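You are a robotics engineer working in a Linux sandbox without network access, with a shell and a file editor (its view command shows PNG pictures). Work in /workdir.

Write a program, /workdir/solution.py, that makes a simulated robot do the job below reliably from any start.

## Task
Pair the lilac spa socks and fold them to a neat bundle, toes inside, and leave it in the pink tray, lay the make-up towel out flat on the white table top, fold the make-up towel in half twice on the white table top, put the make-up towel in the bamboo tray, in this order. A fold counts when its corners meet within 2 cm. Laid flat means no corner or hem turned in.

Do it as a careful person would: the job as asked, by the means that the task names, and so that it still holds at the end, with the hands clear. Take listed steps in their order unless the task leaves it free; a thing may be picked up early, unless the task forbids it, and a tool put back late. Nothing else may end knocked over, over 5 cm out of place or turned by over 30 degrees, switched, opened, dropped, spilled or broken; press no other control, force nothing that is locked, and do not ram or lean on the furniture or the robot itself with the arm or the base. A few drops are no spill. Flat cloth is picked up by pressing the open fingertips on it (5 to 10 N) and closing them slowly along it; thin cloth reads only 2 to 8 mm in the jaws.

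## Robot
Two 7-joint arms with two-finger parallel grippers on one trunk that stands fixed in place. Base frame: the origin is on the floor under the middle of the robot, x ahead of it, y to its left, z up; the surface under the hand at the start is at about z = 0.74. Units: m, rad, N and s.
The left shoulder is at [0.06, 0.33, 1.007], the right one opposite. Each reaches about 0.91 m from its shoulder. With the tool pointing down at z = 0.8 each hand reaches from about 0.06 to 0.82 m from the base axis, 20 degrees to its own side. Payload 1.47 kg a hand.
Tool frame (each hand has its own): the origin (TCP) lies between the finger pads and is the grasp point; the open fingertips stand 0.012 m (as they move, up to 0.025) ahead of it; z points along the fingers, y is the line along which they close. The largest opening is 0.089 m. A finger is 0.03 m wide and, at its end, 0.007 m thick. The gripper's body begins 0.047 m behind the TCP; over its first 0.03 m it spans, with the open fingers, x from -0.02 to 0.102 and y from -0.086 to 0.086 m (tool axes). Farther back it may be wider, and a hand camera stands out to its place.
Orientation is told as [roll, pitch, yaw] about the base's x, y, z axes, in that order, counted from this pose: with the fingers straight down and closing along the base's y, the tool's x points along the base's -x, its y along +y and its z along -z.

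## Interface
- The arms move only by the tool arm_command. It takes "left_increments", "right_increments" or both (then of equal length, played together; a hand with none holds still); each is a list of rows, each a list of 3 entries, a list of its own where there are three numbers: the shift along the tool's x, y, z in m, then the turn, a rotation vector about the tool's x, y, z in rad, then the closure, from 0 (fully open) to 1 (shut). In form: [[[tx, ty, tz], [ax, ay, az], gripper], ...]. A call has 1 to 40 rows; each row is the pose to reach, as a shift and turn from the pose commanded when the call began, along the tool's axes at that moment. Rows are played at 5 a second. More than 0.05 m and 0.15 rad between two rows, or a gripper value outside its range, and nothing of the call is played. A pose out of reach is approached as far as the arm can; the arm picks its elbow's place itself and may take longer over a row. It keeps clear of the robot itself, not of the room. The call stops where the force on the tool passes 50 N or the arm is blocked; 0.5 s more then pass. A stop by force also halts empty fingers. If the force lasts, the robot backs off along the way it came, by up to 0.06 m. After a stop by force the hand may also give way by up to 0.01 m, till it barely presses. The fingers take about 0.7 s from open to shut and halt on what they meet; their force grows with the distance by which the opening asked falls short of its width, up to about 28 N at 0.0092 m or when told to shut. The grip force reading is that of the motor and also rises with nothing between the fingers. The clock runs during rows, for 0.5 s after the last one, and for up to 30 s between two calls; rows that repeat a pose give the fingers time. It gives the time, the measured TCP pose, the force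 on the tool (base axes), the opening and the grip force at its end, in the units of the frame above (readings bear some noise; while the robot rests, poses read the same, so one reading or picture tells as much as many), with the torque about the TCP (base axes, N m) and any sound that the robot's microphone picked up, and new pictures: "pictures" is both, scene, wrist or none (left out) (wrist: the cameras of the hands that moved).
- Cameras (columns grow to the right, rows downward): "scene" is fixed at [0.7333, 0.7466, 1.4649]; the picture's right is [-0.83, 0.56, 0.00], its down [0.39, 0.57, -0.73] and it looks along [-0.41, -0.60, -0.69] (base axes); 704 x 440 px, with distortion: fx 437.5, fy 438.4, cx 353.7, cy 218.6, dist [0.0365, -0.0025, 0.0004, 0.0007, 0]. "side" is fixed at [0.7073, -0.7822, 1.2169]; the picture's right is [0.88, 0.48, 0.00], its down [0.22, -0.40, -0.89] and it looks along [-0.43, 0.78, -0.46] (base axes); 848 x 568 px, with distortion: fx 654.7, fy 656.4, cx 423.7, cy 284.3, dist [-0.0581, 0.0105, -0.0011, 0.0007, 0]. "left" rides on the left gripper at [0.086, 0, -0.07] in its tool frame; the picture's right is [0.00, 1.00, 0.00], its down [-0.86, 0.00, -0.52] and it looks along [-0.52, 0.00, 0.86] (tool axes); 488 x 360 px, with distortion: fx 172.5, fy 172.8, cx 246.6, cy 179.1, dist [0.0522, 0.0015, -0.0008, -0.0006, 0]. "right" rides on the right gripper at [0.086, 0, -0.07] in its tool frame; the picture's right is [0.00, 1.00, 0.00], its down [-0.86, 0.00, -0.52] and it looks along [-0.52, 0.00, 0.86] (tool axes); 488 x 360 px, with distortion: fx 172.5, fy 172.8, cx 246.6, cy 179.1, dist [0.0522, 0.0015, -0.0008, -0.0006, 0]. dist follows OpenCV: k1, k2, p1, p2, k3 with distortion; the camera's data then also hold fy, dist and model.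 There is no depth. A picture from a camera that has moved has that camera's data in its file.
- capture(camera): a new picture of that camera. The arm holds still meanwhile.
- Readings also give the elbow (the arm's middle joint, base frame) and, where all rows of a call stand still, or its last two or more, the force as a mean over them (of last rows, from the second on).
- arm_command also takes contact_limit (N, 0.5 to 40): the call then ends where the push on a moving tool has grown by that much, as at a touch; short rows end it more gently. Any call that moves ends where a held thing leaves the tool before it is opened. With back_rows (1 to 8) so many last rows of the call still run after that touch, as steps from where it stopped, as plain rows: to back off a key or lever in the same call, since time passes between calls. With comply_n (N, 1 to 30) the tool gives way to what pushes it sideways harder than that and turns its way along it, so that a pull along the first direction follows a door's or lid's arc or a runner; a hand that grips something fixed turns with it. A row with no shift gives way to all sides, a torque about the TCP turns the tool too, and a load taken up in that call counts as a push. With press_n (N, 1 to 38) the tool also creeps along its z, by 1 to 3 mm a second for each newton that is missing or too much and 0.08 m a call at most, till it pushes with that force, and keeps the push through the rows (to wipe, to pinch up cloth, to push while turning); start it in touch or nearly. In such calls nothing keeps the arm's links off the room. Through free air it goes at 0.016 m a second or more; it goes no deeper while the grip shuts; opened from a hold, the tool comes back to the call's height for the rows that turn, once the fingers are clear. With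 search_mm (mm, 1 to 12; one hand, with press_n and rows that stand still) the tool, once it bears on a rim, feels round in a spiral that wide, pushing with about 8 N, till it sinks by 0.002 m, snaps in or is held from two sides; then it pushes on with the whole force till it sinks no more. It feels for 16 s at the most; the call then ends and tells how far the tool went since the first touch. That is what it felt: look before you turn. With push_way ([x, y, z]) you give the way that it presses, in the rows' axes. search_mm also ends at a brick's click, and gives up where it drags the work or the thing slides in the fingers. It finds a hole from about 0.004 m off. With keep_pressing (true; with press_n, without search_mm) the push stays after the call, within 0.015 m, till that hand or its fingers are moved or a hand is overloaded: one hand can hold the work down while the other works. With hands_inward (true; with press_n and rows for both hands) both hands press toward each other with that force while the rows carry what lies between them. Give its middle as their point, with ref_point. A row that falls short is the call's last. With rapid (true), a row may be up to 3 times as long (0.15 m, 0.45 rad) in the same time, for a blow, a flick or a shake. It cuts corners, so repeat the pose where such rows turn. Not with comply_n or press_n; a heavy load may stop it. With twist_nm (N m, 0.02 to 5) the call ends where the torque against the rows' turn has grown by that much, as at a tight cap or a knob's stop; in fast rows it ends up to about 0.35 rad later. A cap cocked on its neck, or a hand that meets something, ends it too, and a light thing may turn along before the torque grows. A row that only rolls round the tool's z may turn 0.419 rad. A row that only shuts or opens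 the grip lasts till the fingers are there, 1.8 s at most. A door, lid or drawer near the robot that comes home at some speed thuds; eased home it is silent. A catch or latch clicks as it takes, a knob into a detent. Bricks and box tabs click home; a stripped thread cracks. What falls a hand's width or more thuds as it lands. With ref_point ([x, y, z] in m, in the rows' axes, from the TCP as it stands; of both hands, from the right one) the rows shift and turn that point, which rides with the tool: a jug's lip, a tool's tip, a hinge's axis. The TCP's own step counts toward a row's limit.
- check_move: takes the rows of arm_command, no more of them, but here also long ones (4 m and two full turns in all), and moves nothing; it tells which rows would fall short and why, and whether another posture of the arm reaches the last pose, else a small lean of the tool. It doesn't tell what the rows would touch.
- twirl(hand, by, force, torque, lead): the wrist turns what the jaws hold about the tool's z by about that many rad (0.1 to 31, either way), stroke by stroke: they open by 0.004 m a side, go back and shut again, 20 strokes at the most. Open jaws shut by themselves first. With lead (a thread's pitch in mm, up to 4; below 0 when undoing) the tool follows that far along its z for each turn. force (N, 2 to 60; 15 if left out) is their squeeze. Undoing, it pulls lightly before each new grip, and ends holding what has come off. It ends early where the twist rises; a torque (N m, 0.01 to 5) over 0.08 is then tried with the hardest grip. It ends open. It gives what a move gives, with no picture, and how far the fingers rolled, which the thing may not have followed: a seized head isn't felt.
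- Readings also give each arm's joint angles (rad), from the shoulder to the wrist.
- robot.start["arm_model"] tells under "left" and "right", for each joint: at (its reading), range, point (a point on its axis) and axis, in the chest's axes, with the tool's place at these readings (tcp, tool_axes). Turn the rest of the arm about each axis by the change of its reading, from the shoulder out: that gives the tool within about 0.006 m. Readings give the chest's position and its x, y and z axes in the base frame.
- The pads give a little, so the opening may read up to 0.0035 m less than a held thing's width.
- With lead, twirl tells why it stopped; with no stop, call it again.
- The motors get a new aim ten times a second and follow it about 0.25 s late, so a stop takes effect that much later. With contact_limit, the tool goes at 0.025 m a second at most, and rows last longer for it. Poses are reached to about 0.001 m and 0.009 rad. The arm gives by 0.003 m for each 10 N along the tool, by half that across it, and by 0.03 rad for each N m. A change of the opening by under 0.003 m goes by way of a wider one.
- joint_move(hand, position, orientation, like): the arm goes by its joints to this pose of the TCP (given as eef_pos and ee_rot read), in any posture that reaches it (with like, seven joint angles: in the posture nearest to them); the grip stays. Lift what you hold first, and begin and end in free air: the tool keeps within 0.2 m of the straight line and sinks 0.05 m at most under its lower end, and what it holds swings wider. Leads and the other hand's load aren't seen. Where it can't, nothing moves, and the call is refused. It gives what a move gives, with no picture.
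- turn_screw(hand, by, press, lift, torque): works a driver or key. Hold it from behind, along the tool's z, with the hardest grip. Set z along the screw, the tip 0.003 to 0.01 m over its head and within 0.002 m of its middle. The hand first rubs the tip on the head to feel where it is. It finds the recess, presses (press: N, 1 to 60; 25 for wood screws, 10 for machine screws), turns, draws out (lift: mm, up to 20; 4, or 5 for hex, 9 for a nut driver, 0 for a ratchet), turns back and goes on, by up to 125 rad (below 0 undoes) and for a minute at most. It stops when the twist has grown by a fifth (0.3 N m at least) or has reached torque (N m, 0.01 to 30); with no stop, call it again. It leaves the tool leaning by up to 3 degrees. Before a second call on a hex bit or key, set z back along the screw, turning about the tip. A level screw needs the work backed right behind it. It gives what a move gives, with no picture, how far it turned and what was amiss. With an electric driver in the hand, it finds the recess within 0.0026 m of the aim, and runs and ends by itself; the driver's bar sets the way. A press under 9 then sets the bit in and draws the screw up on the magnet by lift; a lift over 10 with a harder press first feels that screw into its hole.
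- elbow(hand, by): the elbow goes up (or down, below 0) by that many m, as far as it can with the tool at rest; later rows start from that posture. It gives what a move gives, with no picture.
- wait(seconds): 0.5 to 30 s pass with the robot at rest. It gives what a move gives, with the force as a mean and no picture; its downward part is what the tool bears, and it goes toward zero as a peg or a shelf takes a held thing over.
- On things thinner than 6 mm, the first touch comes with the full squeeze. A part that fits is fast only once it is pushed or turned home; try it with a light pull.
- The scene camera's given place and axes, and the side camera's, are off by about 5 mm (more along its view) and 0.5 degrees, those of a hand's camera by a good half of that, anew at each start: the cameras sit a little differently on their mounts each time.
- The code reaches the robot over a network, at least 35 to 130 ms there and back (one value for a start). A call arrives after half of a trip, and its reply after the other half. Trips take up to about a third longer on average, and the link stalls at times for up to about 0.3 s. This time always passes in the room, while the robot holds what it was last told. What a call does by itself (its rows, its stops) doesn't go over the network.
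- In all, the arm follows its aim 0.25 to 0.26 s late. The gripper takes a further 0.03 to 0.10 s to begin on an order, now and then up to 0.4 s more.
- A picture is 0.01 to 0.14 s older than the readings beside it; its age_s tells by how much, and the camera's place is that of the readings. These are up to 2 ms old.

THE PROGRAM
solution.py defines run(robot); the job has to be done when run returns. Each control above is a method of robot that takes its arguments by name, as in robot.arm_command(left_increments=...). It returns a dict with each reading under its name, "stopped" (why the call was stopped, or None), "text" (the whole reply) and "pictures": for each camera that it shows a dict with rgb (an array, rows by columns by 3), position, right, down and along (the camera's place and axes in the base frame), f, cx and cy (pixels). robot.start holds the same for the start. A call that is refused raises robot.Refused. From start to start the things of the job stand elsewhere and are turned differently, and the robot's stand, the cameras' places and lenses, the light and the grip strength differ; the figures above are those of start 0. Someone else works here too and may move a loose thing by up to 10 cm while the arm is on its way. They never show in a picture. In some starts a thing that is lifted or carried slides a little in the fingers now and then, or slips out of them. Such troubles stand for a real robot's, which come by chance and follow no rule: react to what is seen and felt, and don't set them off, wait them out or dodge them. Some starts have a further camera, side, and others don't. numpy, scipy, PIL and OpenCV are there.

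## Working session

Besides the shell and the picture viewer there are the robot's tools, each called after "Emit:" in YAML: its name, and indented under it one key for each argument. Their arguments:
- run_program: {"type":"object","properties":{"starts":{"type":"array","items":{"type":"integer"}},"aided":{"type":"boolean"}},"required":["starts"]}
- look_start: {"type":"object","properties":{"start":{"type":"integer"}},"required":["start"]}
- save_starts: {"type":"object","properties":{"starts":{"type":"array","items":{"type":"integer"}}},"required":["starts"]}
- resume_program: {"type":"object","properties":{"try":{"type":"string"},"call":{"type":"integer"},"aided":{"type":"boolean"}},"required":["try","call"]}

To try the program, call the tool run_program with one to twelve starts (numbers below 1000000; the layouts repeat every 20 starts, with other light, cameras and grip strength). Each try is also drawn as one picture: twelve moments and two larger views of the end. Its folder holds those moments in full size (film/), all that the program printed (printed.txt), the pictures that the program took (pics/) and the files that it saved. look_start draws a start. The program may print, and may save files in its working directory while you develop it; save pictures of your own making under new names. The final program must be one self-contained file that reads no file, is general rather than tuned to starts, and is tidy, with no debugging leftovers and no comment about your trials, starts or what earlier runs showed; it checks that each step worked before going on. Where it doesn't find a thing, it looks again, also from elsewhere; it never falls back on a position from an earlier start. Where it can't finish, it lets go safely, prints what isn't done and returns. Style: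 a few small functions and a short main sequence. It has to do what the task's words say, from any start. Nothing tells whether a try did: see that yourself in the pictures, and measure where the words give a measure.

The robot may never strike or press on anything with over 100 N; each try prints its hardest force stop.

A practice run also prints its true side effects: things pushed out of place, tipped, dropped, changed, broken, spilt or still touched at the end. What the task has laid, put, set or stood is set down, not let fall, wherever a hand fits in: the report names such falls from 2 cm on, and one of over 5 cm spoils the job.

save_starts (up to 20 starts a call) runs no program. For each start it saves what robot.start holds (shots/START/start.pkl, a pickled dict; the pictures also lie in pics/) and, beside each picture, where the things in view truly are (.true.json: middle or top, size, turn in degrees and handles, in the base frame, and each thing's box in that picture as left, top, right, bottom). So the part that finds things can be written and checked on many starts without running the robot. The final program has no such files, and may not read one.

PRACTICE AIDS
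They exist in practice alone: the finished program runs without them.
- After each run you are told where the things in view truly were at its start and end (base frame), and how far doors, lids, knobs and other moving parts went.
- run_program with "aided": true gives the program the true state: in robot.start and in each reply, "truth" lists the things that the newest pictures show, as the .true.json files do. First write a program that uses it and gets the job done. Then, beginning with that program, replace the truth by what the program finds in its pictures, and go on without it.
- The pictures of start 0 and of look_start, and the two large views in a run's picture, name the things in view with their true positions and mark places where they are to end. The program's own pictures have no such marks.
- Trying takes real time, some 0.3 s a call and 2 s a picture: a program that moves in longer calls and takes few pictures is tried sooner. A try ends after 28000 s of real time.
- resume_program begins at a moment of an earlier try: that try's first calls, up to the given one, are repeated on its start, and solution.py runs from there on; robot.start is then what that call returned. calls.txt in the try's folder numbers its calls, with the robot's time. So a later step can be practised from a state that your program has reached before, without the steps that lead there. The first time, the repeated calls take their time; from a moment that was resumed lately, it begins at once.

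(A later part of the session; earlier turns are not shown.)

```bash
cd /workdir && cat src/e_arms.py src/f_cloth.py
```

```text
# ---------------------------------------------------------------- moving

class Pose:
    """Where a hand is to be: the place of its shut fingertips, its yaw (counted on without wrapping), its lean and
    its opening. None keeps what it has."""

    def __init__(self, place=None, yaw=None, lean=None, opening=None):
        self.parts = place, yaw, lean, opening

    def after(self, before):
        """This pose as one vector, filled in from the one before."""
        kept = before[:3], before[3], before[4:6], before[6]
        return np.hstack([old if new is None else new for old, new in zip(kept, self.parts)])


def in_reach(hand, state):
    """The state with a lean that keeps the wrist bent near the shoulder and the arm long enough far from it."""
    state = state.copy()
    out, lean = unit(state[:2] - SHOULDER[hand]), state[4:6]
    most = (0.1 + 2.5 * (state[2] - TABLE) + 1.5 * max(gap(state[:2], SHOULDER[hand]) - 0.45, 0)
            + 0.6 * abs(lean @ across(out)))
    lean -= max(lean @ out - most, 0) * out
    while lean @ out < 1.1:
        along = hand_axes(0.0, lean)[:, 2]
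        wrist = state[:3] - 0.275 * along - 0.076 * unit([*out, 0] - (out @ along[:2]) * along)
        if gap(wrist, [*SHOULDER[hand], SHOULDER_Z]) < 0.637:
            break
        lean += 0.02 * out
    return state


def overreach(hand, point):
    """By how much a table point is too far away for upright fingers."""
    return max(gap(point, SHOULDER[hand]) - 0.69, 0.0)


def middle_yaw(hand, point):
    """The yaw at which the wrist is in the middle of its range over a point."""
    return heading(point[:2] - SHOULDER[hand]) + SIGN[hand] * math.pi


class Arms:
    """The robot's controls in base-frame terms."""

    def __init__(self, robot):
        self.robot, self.reply, self.doubted = robot, robot.start, False
        self.opening = {hand: self.width(hand) * (self.width(hand) > 0.02) for hand in HANDS}
        self.yaw = {hand: middle_yaw(hand, self.place(hand)) + SIGN[hand] * self.joints(hand)[6] for hand in HANDS}

    def axes(self, hand):
        return Rotation.from_euler("xyz", self.reply[hand + "_ee_rot"]).as_matrix() @ DOWN

    def place(self, hand):
        return self.reply[hand + "_eef_pos"] + FINGERTIP * self.axes(hand)[:, 2]

    def joints(self, hand):
        return self.reply[hand + "_joint angles"]

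    def width(self, hand):
        return self.reply[hand + "_width"]

    def holds(self, hand):
        return self.opening[hand] < 0.002 and self.width(hand) > 0.001

    def state(self, hand):
        axes = self.axes(hand)
        lean = unit(axes[:2, 2]) * math.acos(np.clip(-axes[2, 2], -1, 1))
        level = hand_axes(0.0, -lean) @ DOWN @ axes
        self.yaw[hand] += wrap(heading(-level[:2, 0]) - self.yaw[hand])
        return np.hstack([self.place(hand), self.yaw[hand], lean, self.opening[hand]])

    def row(self, hand, state):
        now, then = self.axes(hand), hand_axes(state[3], state[4:6])
        shift = state[:3] - FINGERTIP * then[:, 2] - self.reply[hand + "_eef_pos"]
        return [(now.T @ shift).tolist(), Rotation.from_matrix(now.T @ then).as_rotvec().tolist(),
                float(np.clip(1 - state[6] / OPEN, 0, 1))]

    def tracks(self, paths, speed):
        """Row by row states along the hands' paths, which are passed in step."""
        tracks = {hand: [self.state(hand)] for hand in paths}
        for poses in zip(*paths.values()):
            ends = {hand: (tracks[hand][-1], in_reach(hand, pose.after(tracks[hand][-1])))
                    for hand, pose in zip(paths, poses)}
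            count = max(max(gap(a[:3], b[:3]) / (speed / 5), (abs(b[3] - a[3]) + gap(a[4:6], b[4:6])) / 0.135, 1)
                        for a, b in ends.values())
            for hand, (a, b) in ends.items():
                tracks[hand] += list(np.linspace(a, b, math.ceil(count) + 1)[1:])
        return {hand: np.array(track[1:]) for hand, track in tracks.items()}

    def move(self, paths, speed=0.21, **options):
        """Follows a list of poses for each hand named, to their end or to the touch that was asked for."""
        tracks = self.tracks(paths, speed)
        while all(len(track) for track in tracks.values()):
            count = min(40, *(1 + np.sum(np.cumsum(np.abs(np.diff(track[:, 3:6], axis=0)).sum(1)) < 2.7)
                              for track in tracks.values()))
            holding = [hand for hand, track in tracks.items() if self.holds(hand) and track[:count, 6].max() < 0.002]
            self.reply = self.robot.arm_command(**options, **{
                hand + "_increments": [self.row(hand, state) for state in track[:count]]
                for hand, track in tracks.items()})
            stop = self.reply["stopped"] or ("out of reach" if "out of reach" in self.reply["text"] else "")
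            stop = stop if all(self.holds(hand) for hand in holding) else "the cloth slipped from the fingers"
            if "as was asked" in stop:
                return
            if stop and "left the tool" not in stop:
                self.opening = {hand: self.width(hand) * (self.width(hand) > 0.02) for hand in HANDS}
                raise Mishap(stop)
            count = int(re.search(r"row (\d+)", stop)[1]) if stop else count
            for hand, track in tracks.items():
                self.yaw[hand], self.opening[hand] = track[count - 1, [3, 6]]
            tracks = self.tracks({hand: [Pose(*np.split(state, [3, 4, 6])) for state in track[count:]]
                                  for hand, track in tracks.items()}, 0.24)

    def unwind(self, hand):
        """Brings an empty arm whose elbow or wrist has swung round back to its usual posture."""
        joints = self.joints(hand)
        if abs(joints[2]) > 0.45 or abs(joints[4]) > 2.4 or joints[5] < 0:
            place = at((0.43, 0.25 * SIGN[hand]), 0.44)
            self.reply = self.robot.joint_move(hand=hand, position=place.tolist(), orientation=[0, 0, math.pi],
                                               like=[0.2, -0.3, 0, 1.8, 0, 1.6, 0.2])
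            self.yaw[hand] = SIGN[hand] * math.pi

    def picture(self, camera):
        return self.robot.capture(camera=camera)["pictures"][camera]


# ---------------------------------------------------------------- handling cloth

def survey(arms, y=-0.03):
    """Looks at the table from above with both hands."""
    paths = {hand: [Pose(at((0.43, y + 0.17 * SIGN[hand]), 0.415), SIGN[hand] * math.pi, 0.3 * X, OPEN)]
             for hand in HANDS}
    arms.move(paths)
    for hand in HANDS:
        arms.unwind(hand)
    arms.move(paths)
    return Table([arms.picture(hand) for hand in HANDS])


def find_cloth(arms, colour):
    """The table and the cloth of that colour on it, looked for from up to three places."""
    for y in (-0.03, 0.22, -0.28):
        table = survey(arms, y)
        mask = table.cloth(colour)
        if mask.any():
            return table, mask
    raise Mishap(f"no {colour} is to be seen")


def parked(hand):
    return Pose(at((0.38, 0.39 * SIGN[hand]), 0.4), SIGN[hand] * math.pi, (0, 0), OPEN)


class Nip:
    """A pinch at the edge of cloth that is at most so thick: one fingertip holds it down at some depth, and the other
    sweeps the edge up to it. The wrist keeps room for the turn that is to follow on the way to the goal, and the
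    camera keeps off the crowded side."""
    force, steepest, options = 6, 0.55, {"press_n": 6}

    def __init__(self, hand, edge, inward, depth=0.034, thick=0.001, turn=0.0, goal=None, crowded=(0, 0)):
        self.hand, self.inward, self.depth, self.thick = hand, inward, depth, thick
        self.point, self.opening, self.rise, self.felt = edge + depth * inward, depth + 0.012, 0.35 * thick, thick
        middles = middle_yaw(hand, edge), middle_yaw(hand, edge if goal is None else goal) - turn
        yaws = [yaw for yaw in heading(inward) + math.pi * np.arange(-3.5, 4) if way(yaw) @ crowded >= 0]
        self.yaw = min(yaws, key=lambda yaw: max(abs(yaw - middle) for middle in middles))
        needed = in_reach(hand, np.r_[at(self.point, 0), 0, 0, 0, 0])[4:6]
        share = unit(needed) @ across(inward)
        self.tilt = across(inward) * np.linalg.norm(needed) * share / max(share ** 2, 0.25)

    def pose(self, inner, opening):
        """The pose with the inner fingertip at that place and the outer one lower by the cloth's thickness."""
        lean = min(self.rise / (opening + 0.007), 2.2 * self.rise / self.opening, self.steepest)
        along = hand_axes(0.0, lean * self.inward + self.tilt)[:, 2]
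        closing = np.r_[math.cos(lean) * self.inward, math.sin(lean)]
        place = inner - opening / 2 * closing + 0.013 * (opening / OPEN) ** 2.5 * along
        return Pose(place, self.yaw, lean * self.inward + self.tilt, opening)

    def above(self, height):
        return self.pose(at(self.point, self.thick + height + 0.015 * np.linalg.norm(self.tilt)), self.opening)

    def feel(self, pressed):
        """Notes the cloth's thickness from the place at which the hand presses on it; gives the inner fingertip's."""
        inner = at(self.point, 0) + pressed - self.pose(at(self.point, 0), self.opening).parts[0]
        self.felt = inner[2] - TABLE - 0.015 * np.linalg.norm(self.tilt)
        dbg("THICK", round(self.felt, 4), self.thick, self.tilt.round(2))
        return inner

    def closing(self, inner):
        """The poses that shut the fingers."""
        self.rise = np.clip(self.felt - 0.0005, self.rise, self.thick)
        return [self.pose(inner, opening) for opening in [*np.linspace(self.opening, 0, 8), 0]]


class Pleat(Nip):
    """A pinch within flat cloth: both fingertips slide alike, so that the ridge rises right over the point."""

    def __init__(self, hand, point, square, opening):
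        super().__init__(hand, point - (opening / 2 - 0.012) * square, square, opening - 0.012, 0.0)

    def pose(self, inner, opening):
        return super().pose(inner - np.r_[(self.opening - opening) / 2 * self.inward, 0], opening)


class Clamp(Nip):
    """A pinch at the edge of two plies that mustn't slide on each other: the inner fingertip bears down hard and
    stays where it is, as the hand and its fingers move by turns in small steps."""
    force, steepest, options, drift = 10, 0.36, {}, 0.0

    def closing(self, inner):
        self.rise, poses = np.clip(self.felt + 0.0005, self.rise, 0.009), []
        openings = np.linspace(self.opening, 0.006, 8)
        for wider, narrower in zip(openings, openings[1:]):
            spot = inner + np.r_[self.drift * (1 - narrower / self.opening) * self.inward, 0]
            poses += [Pose(*self.pose(spot, (wider + narrower) / 2).parts[:3]), Pose(opening=narrower)]
        return [*poses, Pose(opening=0)]


def press(arms, hands, force=6):
    """Sinks the open fingertips until they bear on what lies under them."""
    for _ in range(6):
        arms.move({hand: [Pose()] * 4 for hand in hands}, press_n=force)
        if all(arms.reply[hand + "_force"][2] > 0.6 * force for hand in hands):
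            return
    raise Mishap("the fingers found nothing to press on")


def lift_check(arms, hands):
    arms.move({hand: [Pose(arms.place(hand) + [0, 0, 0.012]), Pose()] for hand in hands})
    if not all(arms.holds(hand) for hand in hands):
        raise Mishap("the fingers caught no cloth")


def check_unmoved(arms, nips, colour, mask):
    """Compares what the hovering hands see round their pinches with the map that these were planned on. A fresh map
    that shows the same as the one that was doubted last is trusted."""
    if (arms.doubted ^ mask).sum() < 0.06 * mask.sum():
        return
    for nip in nips:
        close = Table([arms.picture(nip.hand)], (0.003 + nip.thick / 2,))
        distance = np.linalg.norm(GRID - nip.point, axis=2)
        differs = (close.mask(colour) ^ mask) & close.seen & (distance < (0.13 if nip.thick else 0.26))
        dbg("UNMOVED", nip.hand, round(float((clearance(~differs) - 0.02 * distance - 0.3 * nip.thick).max()), 4))
        if (clearance(~differs) > 0.008 + 0.02 * distance + 0.3 * nip.thick).sum() > 10:
            arms.doubted = mask
            raise Mishap(f"the {colour} has been moved")


def reach_for(arms, nips, colour, mask):
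    """Brings the open fingertips down to their pinches; a hand that is idle gets out of the way."""
    arms.move({**{hand: [parked(hand)] for hand in HANDS if not arms.holds(hand)},
               **{nip.hand: [nip.above(0.11)] for nip in nips}})
    check_unmoved(arms, nips, colour, mask)
    arms.move({nip.hand: [nip.above(0.007), Pose()] for nip in nips}, 0.15)


def take(arms, nips, colour, mask):
    """Pinches up the cloth with one hand or both."""
    reach_for(arms, nips, colour, mask)
    press(arms, [nip.hand for nip in nips], nips[0].force)
    if isinstance(nips[0], Clamp): return dev_clamp(arms, nips)
    arms.move({nip.hand: nip.closing(nip.feel(arms.place(nip.hand))) for nip in nips}, **nips[0].options)
    lift_check(arms, [nip.hand for nip in nips])
    shots(arms, [nip.hand for nip in nips])


def let_go(arms, away):
    """Opens the hands named and draws each off along its vector, which strokes the edge flat, and then upward."""
    arms.move({hand: [Pose(opening=max(arms.opening[hand], arms.width(hand) + 0.026)), Pose(),
                      Pose(arms.place(hand) + [*shift, 0.01]), Pose(arms.place(hand) + [*shift, 0.12])]
               for hand, shift in away.items()}, 0.13)


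def put_down(arms):
    """After a mishap: draws the empty or lower hand back, then sets down on the table whatever is still held."""
    for hand in sorted(HANDS, key=lambda hand: (arms.holds(hand), arms.place(hand)[2])):
        place = arms.place(hand)
        try:
            if arms.holds(hand) and not arms.holds(OTHER[hand]) and place[2] > TABLE + 0.05:
                spot = np.clip(place[:2], (0.42, -0.15), (0.6, 0.08))
                arms.move({hand: [Pose([*spot, place[2]])]})
                arms.move({hand: [Pose(at(spot, 0.07), middle_yaw(hand, spot), (0, 0))]})
                arms.move({hand: [Pose(at(spot, 0.015))]}, contact_limit=3)
            let_go(arms, {hand: (0.02 if arms.place(hand)[2] < TABLE + 0.1 else 0.12) * SIGN[hand] * Y})
            arms.unwind(hand)
            arms.move({hand: [parked(hand)]})
        except (Mishap, arms.robot.Refused):
            continue


def fold(arms, nips, creases, goals, colour, mask, under, lean=0.45):
    """Turns pinched edges over their crease points and holds them at their goals, on cloth that thick."""
    take(arms, nips, colour, mask)
    paths = {}
    for nip, crease, goal in zip(nips, creases, goals):
        reach, onward = gap(nip.point, crease), unit(goal - crease)
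        end, yaw = goal - nip.depth * onward, nip.yaw + wrap(heading(onward) - heading(nip.inward))
        paths[nip.hand] = [Pose(at(nip.point + 0.24 * reach * nip.inward, 0.54 * reach)),
                           Pose(at(crease, 0.95 * reach + under / 2), (nip.yaw + yaw) / 2, (0, 0)),
                           Pose(at(end - 0.4 * reach * onward, under + 0.6 * reach), yaw, -0.67 * lean * onward),
                           Pose(at(end - 0.06 * reach * onward, under + 0.2 * reach), yaw, -lean * onward),
                           Pose(at(end, under + 0.008))]
    arms.move({hand: path[:3] for hand, path in paths.items()}, 0.12)
    shots(arms, paths)
    arms.move({hand: path[3:] for hand, path in paths.items()}, 0.1)
    shots(arms, paths)


def drape(arms, ends, trailing, hang, under=0.0, run_up=0.08, lean=0.3, doubt=0.03):
    """Lays cloth that hangs so far from the hands, give or take the doubt, by drawing it to their end points while
    it trails behind. Its hem is dragged over the run-up, so that it can't roll under."""
    def pose(end, behind, height, share=1.0):
        return Pose(at(end + behind * trailing, height), None, share * lean * trailing)

    landed = hang - 0.015 - doubt / 2
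    arms.move({hand: [pose(end, hang + run_up, hang + 0.045 + doubt / 2), Pose(), Pose()]
               for hand, end in ends.items()}, 0.17)
    shots(arms, [])
    arms.move({hand: [pose(end, hang + run_up - 0.02, hang + 1.5 * doubt - 0.002), pose(end, landed, landed),
                      pose(end, 0.03, under + 0.025, 0.67), pose(end, 0, under + 0.01, 0.67)]
               for hand, end in ends.items()}, 0.14)
    shots(arms, [])


def stretch(arms, y, most):
    """Draws the hands apart until the cloth between them is taut; gives their places for a little slack."""
    arms.move({hand: [Pose([*arms.place(hand)[:1], y + SIGN[hand] * most / 2, arms.place(hand)[2]])]
               for hand in HANDS}, 0.03, contact_limit=1.8)
    half = gap(arms.place("left"), arms.place("right")) / 2 - 0.006
    dbg("SPAN", 2 * half + 0.012)
    return {hand: SIGN[hand] * half * Y for hand in HANDS}


def pinch_heap(arms, hand, spot, closing):
    """Pinches up cloth of unknown height from above."""
    arms.move({hand: [Pose(at(spot, 0.2), Nip(hand, spot, closing).yaw, (0, 0), 0.06), Pose(at(spot, 0.06))],
               OTHER[hand]: [parked(OTHER[hand]), Pose()]})
    arms.move({hand: [Pose(at(spot, 0.008))]}, contact_limit=5)
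    press(arms, [hand])
    arms.move({hand: [Pose(opening=opening) for opening in (0.045, 0.03, 0.015, 0)]}, press_n=6)
    lift_check(arms, [hand])


# ---------------------------------------------------------------- the trays

class Tray:
    """A tray, whose middle and long axis are looked for with the left hand from up to three places."""

    def __init__(self, arms, colour):
        self.colour = colour
        arms.unwind("left")
        for spot in ((0.48, 0.36), (0.52, 0.5), (0.45, 0.2)):
            arms.move({"left": [Pose(at(spot, 0.4), math.pi / 2, (0.15, 0), OPEN)], "right": [parked("right")]})
            found = find_tray(arms.picture("left"), colour)
            if found:
                self.centre, self.axis = found
                return
        raise Mishap(f"the {colour} tray isn't to be seen")

    def update(self, pic):
        self.centre, self.axis = find_tray(pic, self.colour, (self.centre, self.axis))

    def footprint(self):
        return paint(self.centre + turned(box(*TRAYS[self.colour]), heading(self.axis)))

    def cloth(self, arms, colour):
        """Looks into the tray; gives the cloth of that colour in and around it."""
        out = unit(self.centre - SHOULDER["left"])
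        arms.move({"left": [Pose(at(self.centre - 0.08 * out, 0.3), middle_yaw("left", self.centre), 0.45 * out, OPEN)]})
        pic = arms.picture("left")
        self.update(pic)
        return Table([pic], (TRAY_FLOOR + 0.01,)).cloth(colour, self.footprint())


def half_turn(old, new):
    """The least turn that brings one axis into line with another."""
    return wrap(2 * (heading(new) - heading(old))) / 2


def lay_in_tray(arms, tray, colour, mask, inward, thick, depth, lean=0.3):
    """Grips all layers of folded cloth from one side and sets it down in the tray; gives the way in which the cloth
    then lies from its gripped edge."""
    pack = Patch(mask)
    edge = edge_of(mask, pack.centre, -inward, 0.06)
    turn = min(half_turn(pack.axis, tray.axis) + math.pi * np.array([-1, 0, 1]),
               key=lambda turn: 0.006 * abs(turn) + overreach("left", tray.centre + turned(edge - pack.centre, turn)))
    nip = Nip("left", edge, inward, depth, thick, turn, tray.centre)
    hang = gap(nip.point, edge_of(mask, pack.centre, inward, 0.06))
    take(arms, [nip], colour, mask)
    height = 0.06 + 1.3 * hang
    arms.move({"left": [Pose(at(nip.point + 0.3 * hang * inward, height), None, lean * inward),
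                        Pose(at(tray.centre, height), nip.yaw + turn, lean * turned(inward, turn))]}, 0.13)
    tray.update(arms.picture("left"))
    shots(arms, [])
    turn += half_turn(turned(pack.axis, turn), tray.axis)
    end, inward = tray.centre + turned(nip.point - pack.centre, turn), turned(inward, turn)
    touch = end + (hang - 0.008 - 0.04 * lean) * inward
    arms.move({"left": [Pose(at(touch, height), nip.yaw + turn, lean * inward),
                        Pose(at(touch, hang + 0.026 - 0.02 * lean)),
                        Pose(at(end, TRAY_FLOOR + 0.01 + thick / 2), None, min(0.83 * lean, 0.4) * inward)]}, 0.08)
    shots(arms, ["left"])
    arms.move({"left": [Pose(at(end - 0.015 * inward, TRAY_FLOOR + 0.012 + thick / 2), opening=0.04)]})
    let_go(arms, {"left": 0 * inward})
    return inward


def empty_tray(arms, tray, colour):
    """Brings cloth that lies in the tray or over its rim back to the table."""
    for _ in range(4):
        mask, inside = tray.cloth(arms, colour), tray.footprint()
        if not (mask & inside).any():
            return
        depth = np.minimum(clearance(~mask), clearance(inside) + clearance(~inside) - 0.04)
        spot = GRID[np.unravel_index(depth.argmax(), depth.shape)]
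        dbg("EMPTY", spot)
        with contextlib.suppress(Mishap):
            pinch_heap(arms, "left", spot, across(unit(spot - SHOULDER["left"])))
            arms.move({"left": [Pose(at(spot, 0.38), None, (0, 0))]}, 0.15)
        put_down(arms)


def stow(arms, colour, tray_colour, mask, grip, intact):
    """Puts folded cloth in a tray and tells whether it lies inside, still intact. If not, it is taken out again."""
    tray = Tray(arms, tray_colour)
    try:
        lay_in_tray(arms, tray, colour, mask, *grip)
        mask = tray.cloth(arms, colour)
        dbg("TRAY", tray_colour, "end", tray.centre.round(3), round(area(mask & ~tray.footprint()), 4), mask.any() and [round(float(v), 3) for v in (Patch(mask).length, Patch(mask).width, Patch(mask).filled, area(mask))])
        if mask.any() and area(mask & ~tray.footprint()) < 0.0005 and intact(Patch(mask)):
            return True
    except Mishap as mishap:
        dbg("MISHAP", mishap)
        put_down(arms)
    empty_tray(arms, tray, colour)
    return False


# ---------------------------------------------------------------- finding the ends of crumpled cloth in the air

HANG = np.array([0.46, -0.03])
HANG_HEIGHT = 0.71


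def hanging(hand):
    return Pose(at(HANG, HANG_HEIGHT), middle_yaw(hand, HANG), 1.3 * unit(HANG - SHOULDER[hand]))


def passing(hand, length):
    """A pose halfway up, near enough to the other hand's for cloth of that length."""
    return Pose(at(HANG + min(0.13, 0.4 * length) * SIGN[hand] * Y, 0.41), SIGN[hand] * 3.2,
                0.9 * unit(HANG - SHOULDER[hand]))


def watching(hand, x=0.0, height=0.41):
    """A pose beside the hanging cloth, with the camera below the fingers and looking level."""
    return Pose(at(HANG + (x, 0.2 * SIGN[hand]), height), SIGN[hand] * 1.5 * math.pi, -1.1 * SIGN[hand] * Y, OPEN)


def lowest_tip(pics, colour, depth):
    """The lowest place of the hanging cloth: the bottom of the space that has its colour in all pictures."""
    space = at(HANG, 0) + np.moveaxis(np.mgrid[-0.17:0.15:0.004, -depth:depth:0.004, 0.06:0.68:0.004], 0, -1)
    hull = np.all([View(pic, space.reshape(-1, *space.shape[2:])).shows(colour) for pic in pics], 0)
    labels, count = ndimage.label(hull.reshape(space.shape[:3]))
    points = space[labels == 1 + np.bincount(labels.ravel())[1:].argmax()] if count else space[:0, 0, 0]
    if len(points) < 60:
        raise Mishap(f"no {colour} hangs from the hand")
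    bottom = points[:, 2].min()
    return np.r_[points[points[:, 2] < bottom + 0.02, :2].mean(0), bottom]


def catch_tip(arms, hand, colour):
    """Grips the lowest tip of what hangs from the other hand; gives the length that hangs."""
    forward = np.array([0, -SIGN[hand], 0])
    for _ in range(3):
        arms.move({hand: [watching(hand)]})
        height = lowest_tip([arms.picture(hand)], colour, 0.004)[2] - TABLE
        pics = []
        for x in (-0.13, 0.09):
            arms.move({hand: [watching(hand, x, height + 0.05), Pose(), Pose()]})
            pics.append(arms.picture(hand))
        tip = lowest_tip(pics, colour, 0.15)
        dbg("TIP", tip.round(3), round(TABLE + HANG_HEIGHT - tip[2], 3))
        aim = tip + [0, 0, 0.009] + 0.028 * forward
        arms.move({hand: [Pose(aim - 0.1 * forward, None, 1.25 * forward[:2])]})
        arms.move({hand: [Pose(aim), Pose(), Pose(opening=0)]}, 0.12)
        if arms.holds(hand):
            return TABLE + HANG_HEIGHT - tip[2]
        arms.move({hand: [Pose(opening=OPEN), Pose(aim - 0.12 * forward)]})
    raise Mishap(f"the hanging {colour} wasn't caught")


def pick_up_heap(arms, mask, taken, in_middle):
    """Hangs crumpled cloth from one hand, gripped near its rim or in its middle; gives that hand."""
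    clear = clearance(taken)
    tips = [tip for tip in corners(mask) if sample(clear, tip.point)[0] > 0.05 and tip.point[0] > 0.29]
    if in_middle or not tips:
        depth = clearance(~mask) * (GRID[..., 0] > 0.27)
        spot, inward = GRID[np.unravel_index(depth.argmax(), depth.shape)], across(Patch(mask).axis)
    else:
        tip = min(tips, key=lambda tip: tip.angle)
        spot, inward = tip.point + 0.03 * tip.inward, tip.inward
    hand = "left" if spot[1] > 0 else "right"
    pinch_heap(arms, hand, spot, inward)
    arms.move({hand: [Pose(at(spot + 0.2 * (HANG - spot), 0.3)), hanging(hand)],
               OTHER[hand]: [Pose(), watching(OTHER[hand])]})
    return hand


def hold_by_ends(arms, upper, colour, full_length, y):
    """Passes hanging cloth from hand to hand by its lowest tip until the hands hold its two farthest ends."""
    length = catch_tip(arms, OTHER[upper], colour)
    for _ in range(3):
        arms.move({hand: [passing(hand, length)] for hand in HANDS})
        arms.move({upper: [Pose(opening=OPEN), Pose(at(HANG + 0.23 * SIGN[upper] * Y, 0.41))]})
        arms.move({OTHER[upper]: [hanging(OTHER[upper])], upper: [watching(upper)]})
        length, upper = catch_tip(arms, upper, colour), OTHER[upper]
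        if length > full_length - 0.035:
            break
    lower = OTHER[upper]
    arms.move({upper: [passing(upper, length)], lower: [Pose(at(HANG + 0.14 * SIGN[lower] * Y, 0.33))]})
    arms.move({hand: [Pose(at((0.5, y + SIGN[hand] * (length / 2 - 0.035)), 0.38), SIGN[hand] * 1.5 * math.pi,
                           -0.3 * SIGN[hand] * Y)] for hand in HANDS})
    return stretch(arms, y, length + 0.06)
```

```bash
cd /workdir && cat src/h_towel.py src/i_main.py dev/var.py dev/dbg.py dev/full.py dev/mk.sh
```

```text
# ---------------------------------------------------------------- the towel

TOWEL_ROUNDS = 30


def lies_flat(mask):
    """Whether the towel shows its full size and four whole corners."""
    found = corners(mask)
    if len(found) != 4 or area(mask) < 0.955 * TOWEL.prod():
        return False
    sides = np.sort([gap(a.point, b.point) for a, b in zip(found, found[1:] + found[:1])])
    dbg("FLAT?", sides.round(3))
    return all(sides > TOWEL[[1, 1, 0, 0]] - 0.025) and all(abs(c.angle - 90) < 14 and c.missing < 0.008 for c in found)


def upper_hem(table, mask):
    """The two ends of the long hem that lies uppermost on a towel folded along its diagonal, and the way into it."""
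    rim, inside, hems = outline(mask)[::2], clearance(~mask), []
    ends = rim[list(np.unravel_index(spatial.distance.cdist(rim, rim).argmax(), (len(rim),) * 2))]
    for corner in corners(mask):
        near, far = sorted(ends, key=lambda end: gap(end, corner.point))
        if gap(near, corner.point) > 0.17 and gap(far, corner.point) > 0.33:
            line, inward = np.linspace(corner.point, far, 200), across(unit(far - corner.point))
            hidden = line[sample(inside, line) > 0.015]
            contrast = table.line_contrast(hidden, inward) if len(hidden) > 30 else 0.03
            hems.append((contrast, corner.point, far, inward * np.sign(inward @ corner.inward)))
    dbg("HEMS", [(round(float(h[0]), 3), h[1].round(2).tolist(), round(gap(h[1], h[2]), 3)) for h in hems])
    if not hems:
        raise Mishap("no long hem of the towel shows")
    return max(hems, key=lambda hem: hem[0])[1:]


def spread_by(arms, mask, room, one, two, inward):
    """Lifts the towel by the two ends of a long hem, draws it taut and lays it down on its other face."""
    left, right = sorted((one, two), key=lambda end: -end[1])
    along, turn = unit(left - right), wrap(math.pi / 2 - heading(left - right))
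    nips = [Nip(hand, end - 0.014 * SIGN[hand] * along, inward, 0.03, 0.003, turn)
            for hand, end in zip(HANDS, (left, right))]
    take(arms, nips, "towel", mask)
    half, trailing = gap(left, right) / 2 - 0.05, -X * np.sign(turned(inward, turn)[0])
    arms.move({nip.hand: [Pose(at(nip.point - 0.008 * SIGN[nip.hand] * along + 0.03 * inward, 0.12)),
                          Pose(at((0.5, room[1] + SIGN[nip.hand] * half), 0.38), nip.yaw + turn, (0, 0))]
               for nip in nips}, 0.18)
    offsets, hang = stretch(arms, room[1], 2 * half + 0.12), TOWEL[1] - 0.022
    drape(arms, {hand: room + offset - (hang - TOWEL[1] / 2) * trailing for hand, offset in offsets.items()},
          trailing, hang, run_up=0.14, lean=0.55, doubt=0.022)
    let_go(arms, {hand: -0.035 * trailing for hand in HANDS})


def open_out(arms, mask, taken, room, in_middle):
    """Finds a diagonal of the crumpled towel in the air, lays it down and spreads it by the hem that then shows."""
    offsets = hold_by_ends(arms, pick_up_heap(arms, mask, taken, in_middle), "towel", math.hypot(*TOWEL), room[1])
    drape(arms, {hand: room + offset - 0.1 * X for hand, offset in offsets.items()}, X, 0.25)
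    let_go(arms, {hand: 0.025 * SIGN[hand] * Y for hand in HANDS})
    table, mask = find_cloth(arms, "towel")
    dbg("LOOK M")
    spread_by(arms, mask, room, *upper_hem(table, mask))


def flatten(arms, table, mask, tries):
    """One step towards a towel that lies flat."""
    taken = table.taken(but=mask)
    room = free_spot(taken, box(0.33, 0.58), (0.5, -0.05))[1]
    dbg("ROOM", room)
    pairs = [(a.flaw + b.flaw + abs(gap(a.point, b.point) - TOWEL[0] + 0.006) / 0.01, a, b)
             for a, b in itertools.combinations(corners(mask), 2) if abs(unit(a.point - b.point)[1]) > 0.3]
    flaw, a, b = min(pairs, key=lambda entry: entry[0], default=(99, None, None))
    dbg("PAIR", flaw)
    if flaw < 7 and area(mask) > 0.65 * TOWEL.prod():
        inward = across(unit(a.point - b.point))
        spread_by(arms, mask, room, a.point, b.point, inward * np.sign(inward @ (a.inward + b.inward)))
    else:
        open_out(arms, mask, taken, room, in_middle=tries % 3 == 2)


def sight(arms, patch):
    """The towel's outline as seen from two opposite sides, so that the camera's errors cancel in a mean."""
    middle, sights = middle_yaw("left", patch.centre), []
    offset = (heading(across(patch.axis)) - middle) % math.pi
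    for turn in np.clip([offset - math.pi, offset], -2.8, 2.8):
        arms.move({"left": [Pose(at(patch.centre, 0.31), middle + turn, (0, 0), OPEN)], "right": [parked("right")]})
        mask = Table([arms.picture("left")]).cloth("towel")
        if not mask.any():
            raise Mishap("the towel isn't where it was expected")
        sights.append(Patch(mask, patch.axis))
    arms.unwind("left")
    dbg("SIGHT", [[round(float(v), 4) for v in (s.length, s.width, s.filled)] for s in sights])
    return sights


def corner_of(sights, outward):
    return np.mean([patch.farthest(outward) for patch in sights], 0)


def fold_hanging(arms, mask, taken, sights):
    """The first fold: lifts the towel by the middles of its long hems, so that its halves hang together, and lays
    it down with the crease to the left. The half that comes to lie underneath is given a little more cloth."""
    onward, pleats, points = sights[0].axis, [], {}
    for hand, more in zip(HANDS, (0.0055, 0.0075)):
        out = -SIGN[hand] * across(onward)
        middle = (corner_of(sights, out + onward) + corner_of(sights, out - onward)) / 2
        point = edge_of(mask, middle - 0.04 * out, out) - 0.013 * out - more * onward
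        pleats.append(Pleat(hand, point, onward, 0.05))
        points[hand] = point - 0.002 * out
    take(arms, pleats, "towel", mask)
    hang = sights[0].length / 2 - 0.02
    shift = free_spot(taken, box(0.34, 0.36), (0.495, -0.01))[1] + 0.1 * Y - sights[0].centre
    dbg("CREASE", (sights[0].centre + shift).round(3))
    arms.move({hand: [Pose(at(point, hang + 0.06), None, (0, 0))] for hand, point in points.items()}, 0.13)
    drape(arms, {hand: point + shift for hand, point in points.items()}, -onward, hang, run_up=0.15, lean=0.5,
          doubt=0.003)
    let_go(arms, {hand: 0.035 * onward for hand in HANDS})


def fold_over(arms, mask, sights):
    """The second fold: turns the far edge over onto the near one. The outer ply falls short by the way round the
    crease, so the inner one is laid a little too far."""
    onward, nips, goals = -sights[0].axis, [], []
    depth, Clamp.force, Clamp.drift = arms.variant
    for hand, inset, deeper in zip(HANDS, (0.03, 0.02), (0.004, 0.0)):
        side = -SIGN[hand] * across(onward)
        start, goal = (corner_of(sights, side + out) + 0.002 * out - inset * side for out in (-onward, onward))
        nips.append(Clamp(hand, start, onward, depth + deeper, 0.007, crowded=-side))
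        goals.append(goal + (0.007 - deeper / 2) * onward)
    creases = [(nip.point - nip.depth * onward + goal) / 2 for nip, goal in zip(nips, goals)]
    fold(arms, nips, creases, goals, "towel", mask, under=0.013, lean=0.2)
    arms.move({hand: [Pose(opening=arms.width(hand) + 0.008), Pose(),
                      Pose(at(goal + 0.02 * onward, 0.028), None, (0, 0), 0.025)]
               for hand, goal in zip(HANDS, goals)}, 0.06)
    shots(arms, HANDS)
    arms.move({hand: [Pose(at(goal + 0.03 * onward, 0.12))] for hand, goal in zip(HANDS, goals)}, 0.13)


def towel_job(arms):
    """Spreads, folds and stows the towel; each round does the step that its present shape calls for."""
    folds = 0
    for tries in range(TOWEL_ROUNDS):
        try:
            table, mask = find_cloth(arms, "towel")
            patch = Patch(mask)
            dbg("LOOK", arms.robot.n, folds, round(area(mask), 4), round(patch.length, 3), round(patch.width, 3), round(patch.filled, 2), [(round(c.angle), round(1000 * c.missing)) for c in corners(mask)])
            if lies_flat(mask):
                folds = 1
                fold_hanging(arms, mask, table.taken(but=mask), sight(arms, patch))
            elif folds and patch.measures(TOWEL[1], TOWEL[0] / 2, 0.02, 0.02):
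                folds = 2
                next_variant(arms)
                fold_over(arms, mask, sight(arms, Patch(mask, X)))
            elif folds == 2 and patch.measures(TOWEL[0] / 2, TOWEL[1] / 2, 0.03, 0.045):
                if try_stows(arms, mask):
                    return True
                folds = 0
            else:
                folds = 0
                flatten(arms, table, mask, tries)
        except Mishap as mishap:
            dbg("MISHAP", mishap)
            put_down(arms)
    return False
# ---------------------------------------------------------------- the job

def run(robot):
    arms = Arms(robot)
    if not sock_job(arms):
        print("Not done: the socks aren't folded in the pink tray, and the towel wasn't begun.")
    elif not towel_job(arms):
        print("Not done: the socks are in the pink tray, but the towel isn't folded in the bamboo tray.")
    else:
        print("Done: the socks are in the pink tray and the towel is in the bamboo tray.")

def dump_socks(arms):
    for _ in range(3):
        table = survey(arms); mask = table.cloth("sock") & (GRID[..., 1] < 0.3) & (GRID[..., 1] > -0.33)
        if area(mask) < 0.02: return
        socks, _ = fit_socks(mask, table.seen, 2 if area(mask) > 0.045 else 1)
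        socks = sorted(socks, key=lambda s: s.ankle[0])
        spots = {h: max((s.ankle + 0.13 * s.leg, s.ankle + 0.12 * s.foot), key=lambda p: SIGN[h] * p[1]) for h, s in zip(HANDS, socks)}
        arms.move({h: [Pose(at(p, 0.12), None, (0, 0), 0.05), Pose(at(p, 0.01))] for h, p in spots.items()})
        press(arms, list(spots))
        arms.move({h: [Pose(opening=o) for o in (0.035, 0.02, 0.008, 0)] for h in spots}, press_n=6)
        goal = {"left": (0.33, 0.47), "right": (0.42, -0.6)}
        try:
            arms.move({h: [Pose(at(p, 0.36)), Pose(at(goal[h], 0.36)), Pose(at(goal[h], 0.1)), Pose(opening=OPEN), Pose(at(goal[h], 0.3))] for h, p in spots.items()}, 0.24)
        except Mishap:
            put_down(arms)


def inspect(arms, patch, inward, low=True):
    diag = unit(inward + across(inward)); point = patch.farthest(-diag)
    middle = middle_yaw("left", point); yaw = middle + np.clip(wrap(heading(diag) - middle), -2.6, 2.6)
    shots(arms, [])
    arms.move({"left": [Pose(at(point + 0.05 * way(yaw), 0.14), yaw, (0, 0), OPEN), Pose()], "right": [parked("right"), Pose()]})
    arms.picture("left")
    arms.move({"left": [Pose(at(point - 0.02 * way(yaw), 0.08), yaw, 0.25 * way(yaw)), Pose()]})
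    arms.picture("left")
    if low:
        yaw = middle + np.clip(wrap(heading(across(inward)) - middle), -2.6, 2.6)
        arms.move({"left": [Pose(at(point + 0.02 * inward - 0.02 * across(inward), 0.045), yaw, 0.4 * way(yaw)), Pose()]})
        arms.picture("left")
    dbg("INSPECT", [patch.centre.round(4).tolist(), point.round(4).tolist(), inward.round(3).tolist(), low])
    arms.move({"left": [Pose(at(point, 0.18), None, (0, 0))]}, 0.24)
    arms.unwind("left")

FOLDS = [(0.019, 10, 0.0), (0.026, 10, 0.0), (0.019, 5, 0.0), (0.022, 10, 0.006)]

def next_variant(arms):
    arms.variant = FOLDS[arms.k % 4]; arms.k += 1
    dbg("FOLD", arms.variant)

def dev_clamp(arms, nips):
    paths = {nip.hand: nip.closing(nip.feel(arms.place(nip.hand))) for nip in nips}
    arms.picture("right")
    arms.move({h: p[:8] for h, p in paths.items()})
    arms.picture("right")
    arms.move({h: p[8:] for h, p in paths.items()})
    lift_check(arms, HANDS)
    shots(arms, HANDS)

def try_stows(arms, mask):
    import time
    patch = Patch(mask); inward = -across(patch.axis)
    inspect(arms, patch, inward)
    if time.time() - arms.robot.t0 < CAP - 1100 or not patch.measures(TOWEL[0] / 2, TOWEL[1] / 2, 0.025, 0.04):
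        return False
    dbg("SIDE", "B70")
    tray = Tray(arms, "bamboo")
    inward = lay_in_tray(arms, tray, "towel", mask, inward, 0.012, 0.07)
    mask = tray.cloth(arms, "towel"); p = Patch(mask)
    dbg("TRAY bamboo end", tray.centre.round(3), round(area(mask & ~tray.footprint()), 4), round(p.length, 3), round(p.width, 3), round(p.filled, 2))
    inspect(arms, p, inward, False)
    return True

ORDER = [161, 168, 170, 171, 173, 175, 176, 178, 164, 165, 167, 179]

def run(robot):
    try:
        arms = Arms(Spy(robot))
        arms.k = arms.j = ORDER.index(START)
        dump_socks(arms)
        dbg("VARIANT")
        print(towel_job(arms))
    except SystemExit_:
        print("capped")
    except Exception:
        dbg(traceback.format_exc()); raise


import os, traceback
START = int(os.getcwd().split("start")[-1]) if "_start" in os.getcwd() else 0
_log = open("log.txt", "w")
def dbg(*a, **k):
    print(*a, file=_log, flush=True)

def shots(arms, hands):
    for cam in [*hands, "side" if "side" in arms.robot.start["pictures"] else "scene"]:
        arms.robot.capture(camera=cam)

CAP = 4000
class SystemExit_(BaseException): pass
class Spy:
    def __init__(self, robot):
        self._r = robot; self.start = robot.start; self.Refused = robot.Refused; self.n = 0; self.p = 0; import time; self.t0 = time.time()
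    def __getattr__(self, name):
        f = getattr(self._r, name)
        def call(**kw):
            import time as _t
            t0=_t.time()
            if t0 - self.t0 > CAP: raise SystemExit_()
            r = f(**kw); self.n += 1
            if name == "capture":
                self.p += 1
                dbg(f"  #{self.n} capture {kw['camera']} pic {self.p}", *([(t['name'][:4], t.get('centre'), t.get('corners'), t.get('top_z'), t.get('yaw')) for t in r.get('truth', []) if 'centre' in t and ('sock' in t['name'] or 'towel' in t['name'] or 'tray' in t['name'])]))
            elif name == "check_move":
                dbg(f"  #{self.n} check_move", r["text"][:300].replace("\n"," | "))
            else:
                hs = [h for h in HANDS if h + "_increments" in kw] or HANDS
                o = {k: v for k, v in kw.items() if not k.endswith("_increments")}
                n = len(kw.get(hs[0] + "_increments", []))
                extra=[l for l in r["text"].split("\n") if not l.startswith(("stops so far","left_","right_","time:","chest","left joints","right joints"))]
                dbg(f"  #{self.n} [{r['time']:.1f}|{_t.time()-t0:.0f}] {name[:3]} {n} {o or ''}", *[f"{h[0].upper()} p={r[h+'_eef_pos']} r={r[h+'_ee_rot']} q={np.round(r[h+'_joint angles'],1).tolist()} F={r[h+'_force']} w={r[h+'_width']} g={r[h+'_gripper_force']}" for h in hs], *extra, flush=True)
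            return r
        return call

_run = run
def run(robot):
    try:
        _run(Spy(robot))
    except SystemExit_:
        print("capped")
    except Exception:
        dbg(traceback.format_exc()); raise
cd /workdir; cat src/*.py dev/dbg.py dev/$1.py > solution.py; python -m pyflakes solution.py 2>/dev/null | head; python -c "import ast;ast.parse(open('solution.py').read())"; date
```

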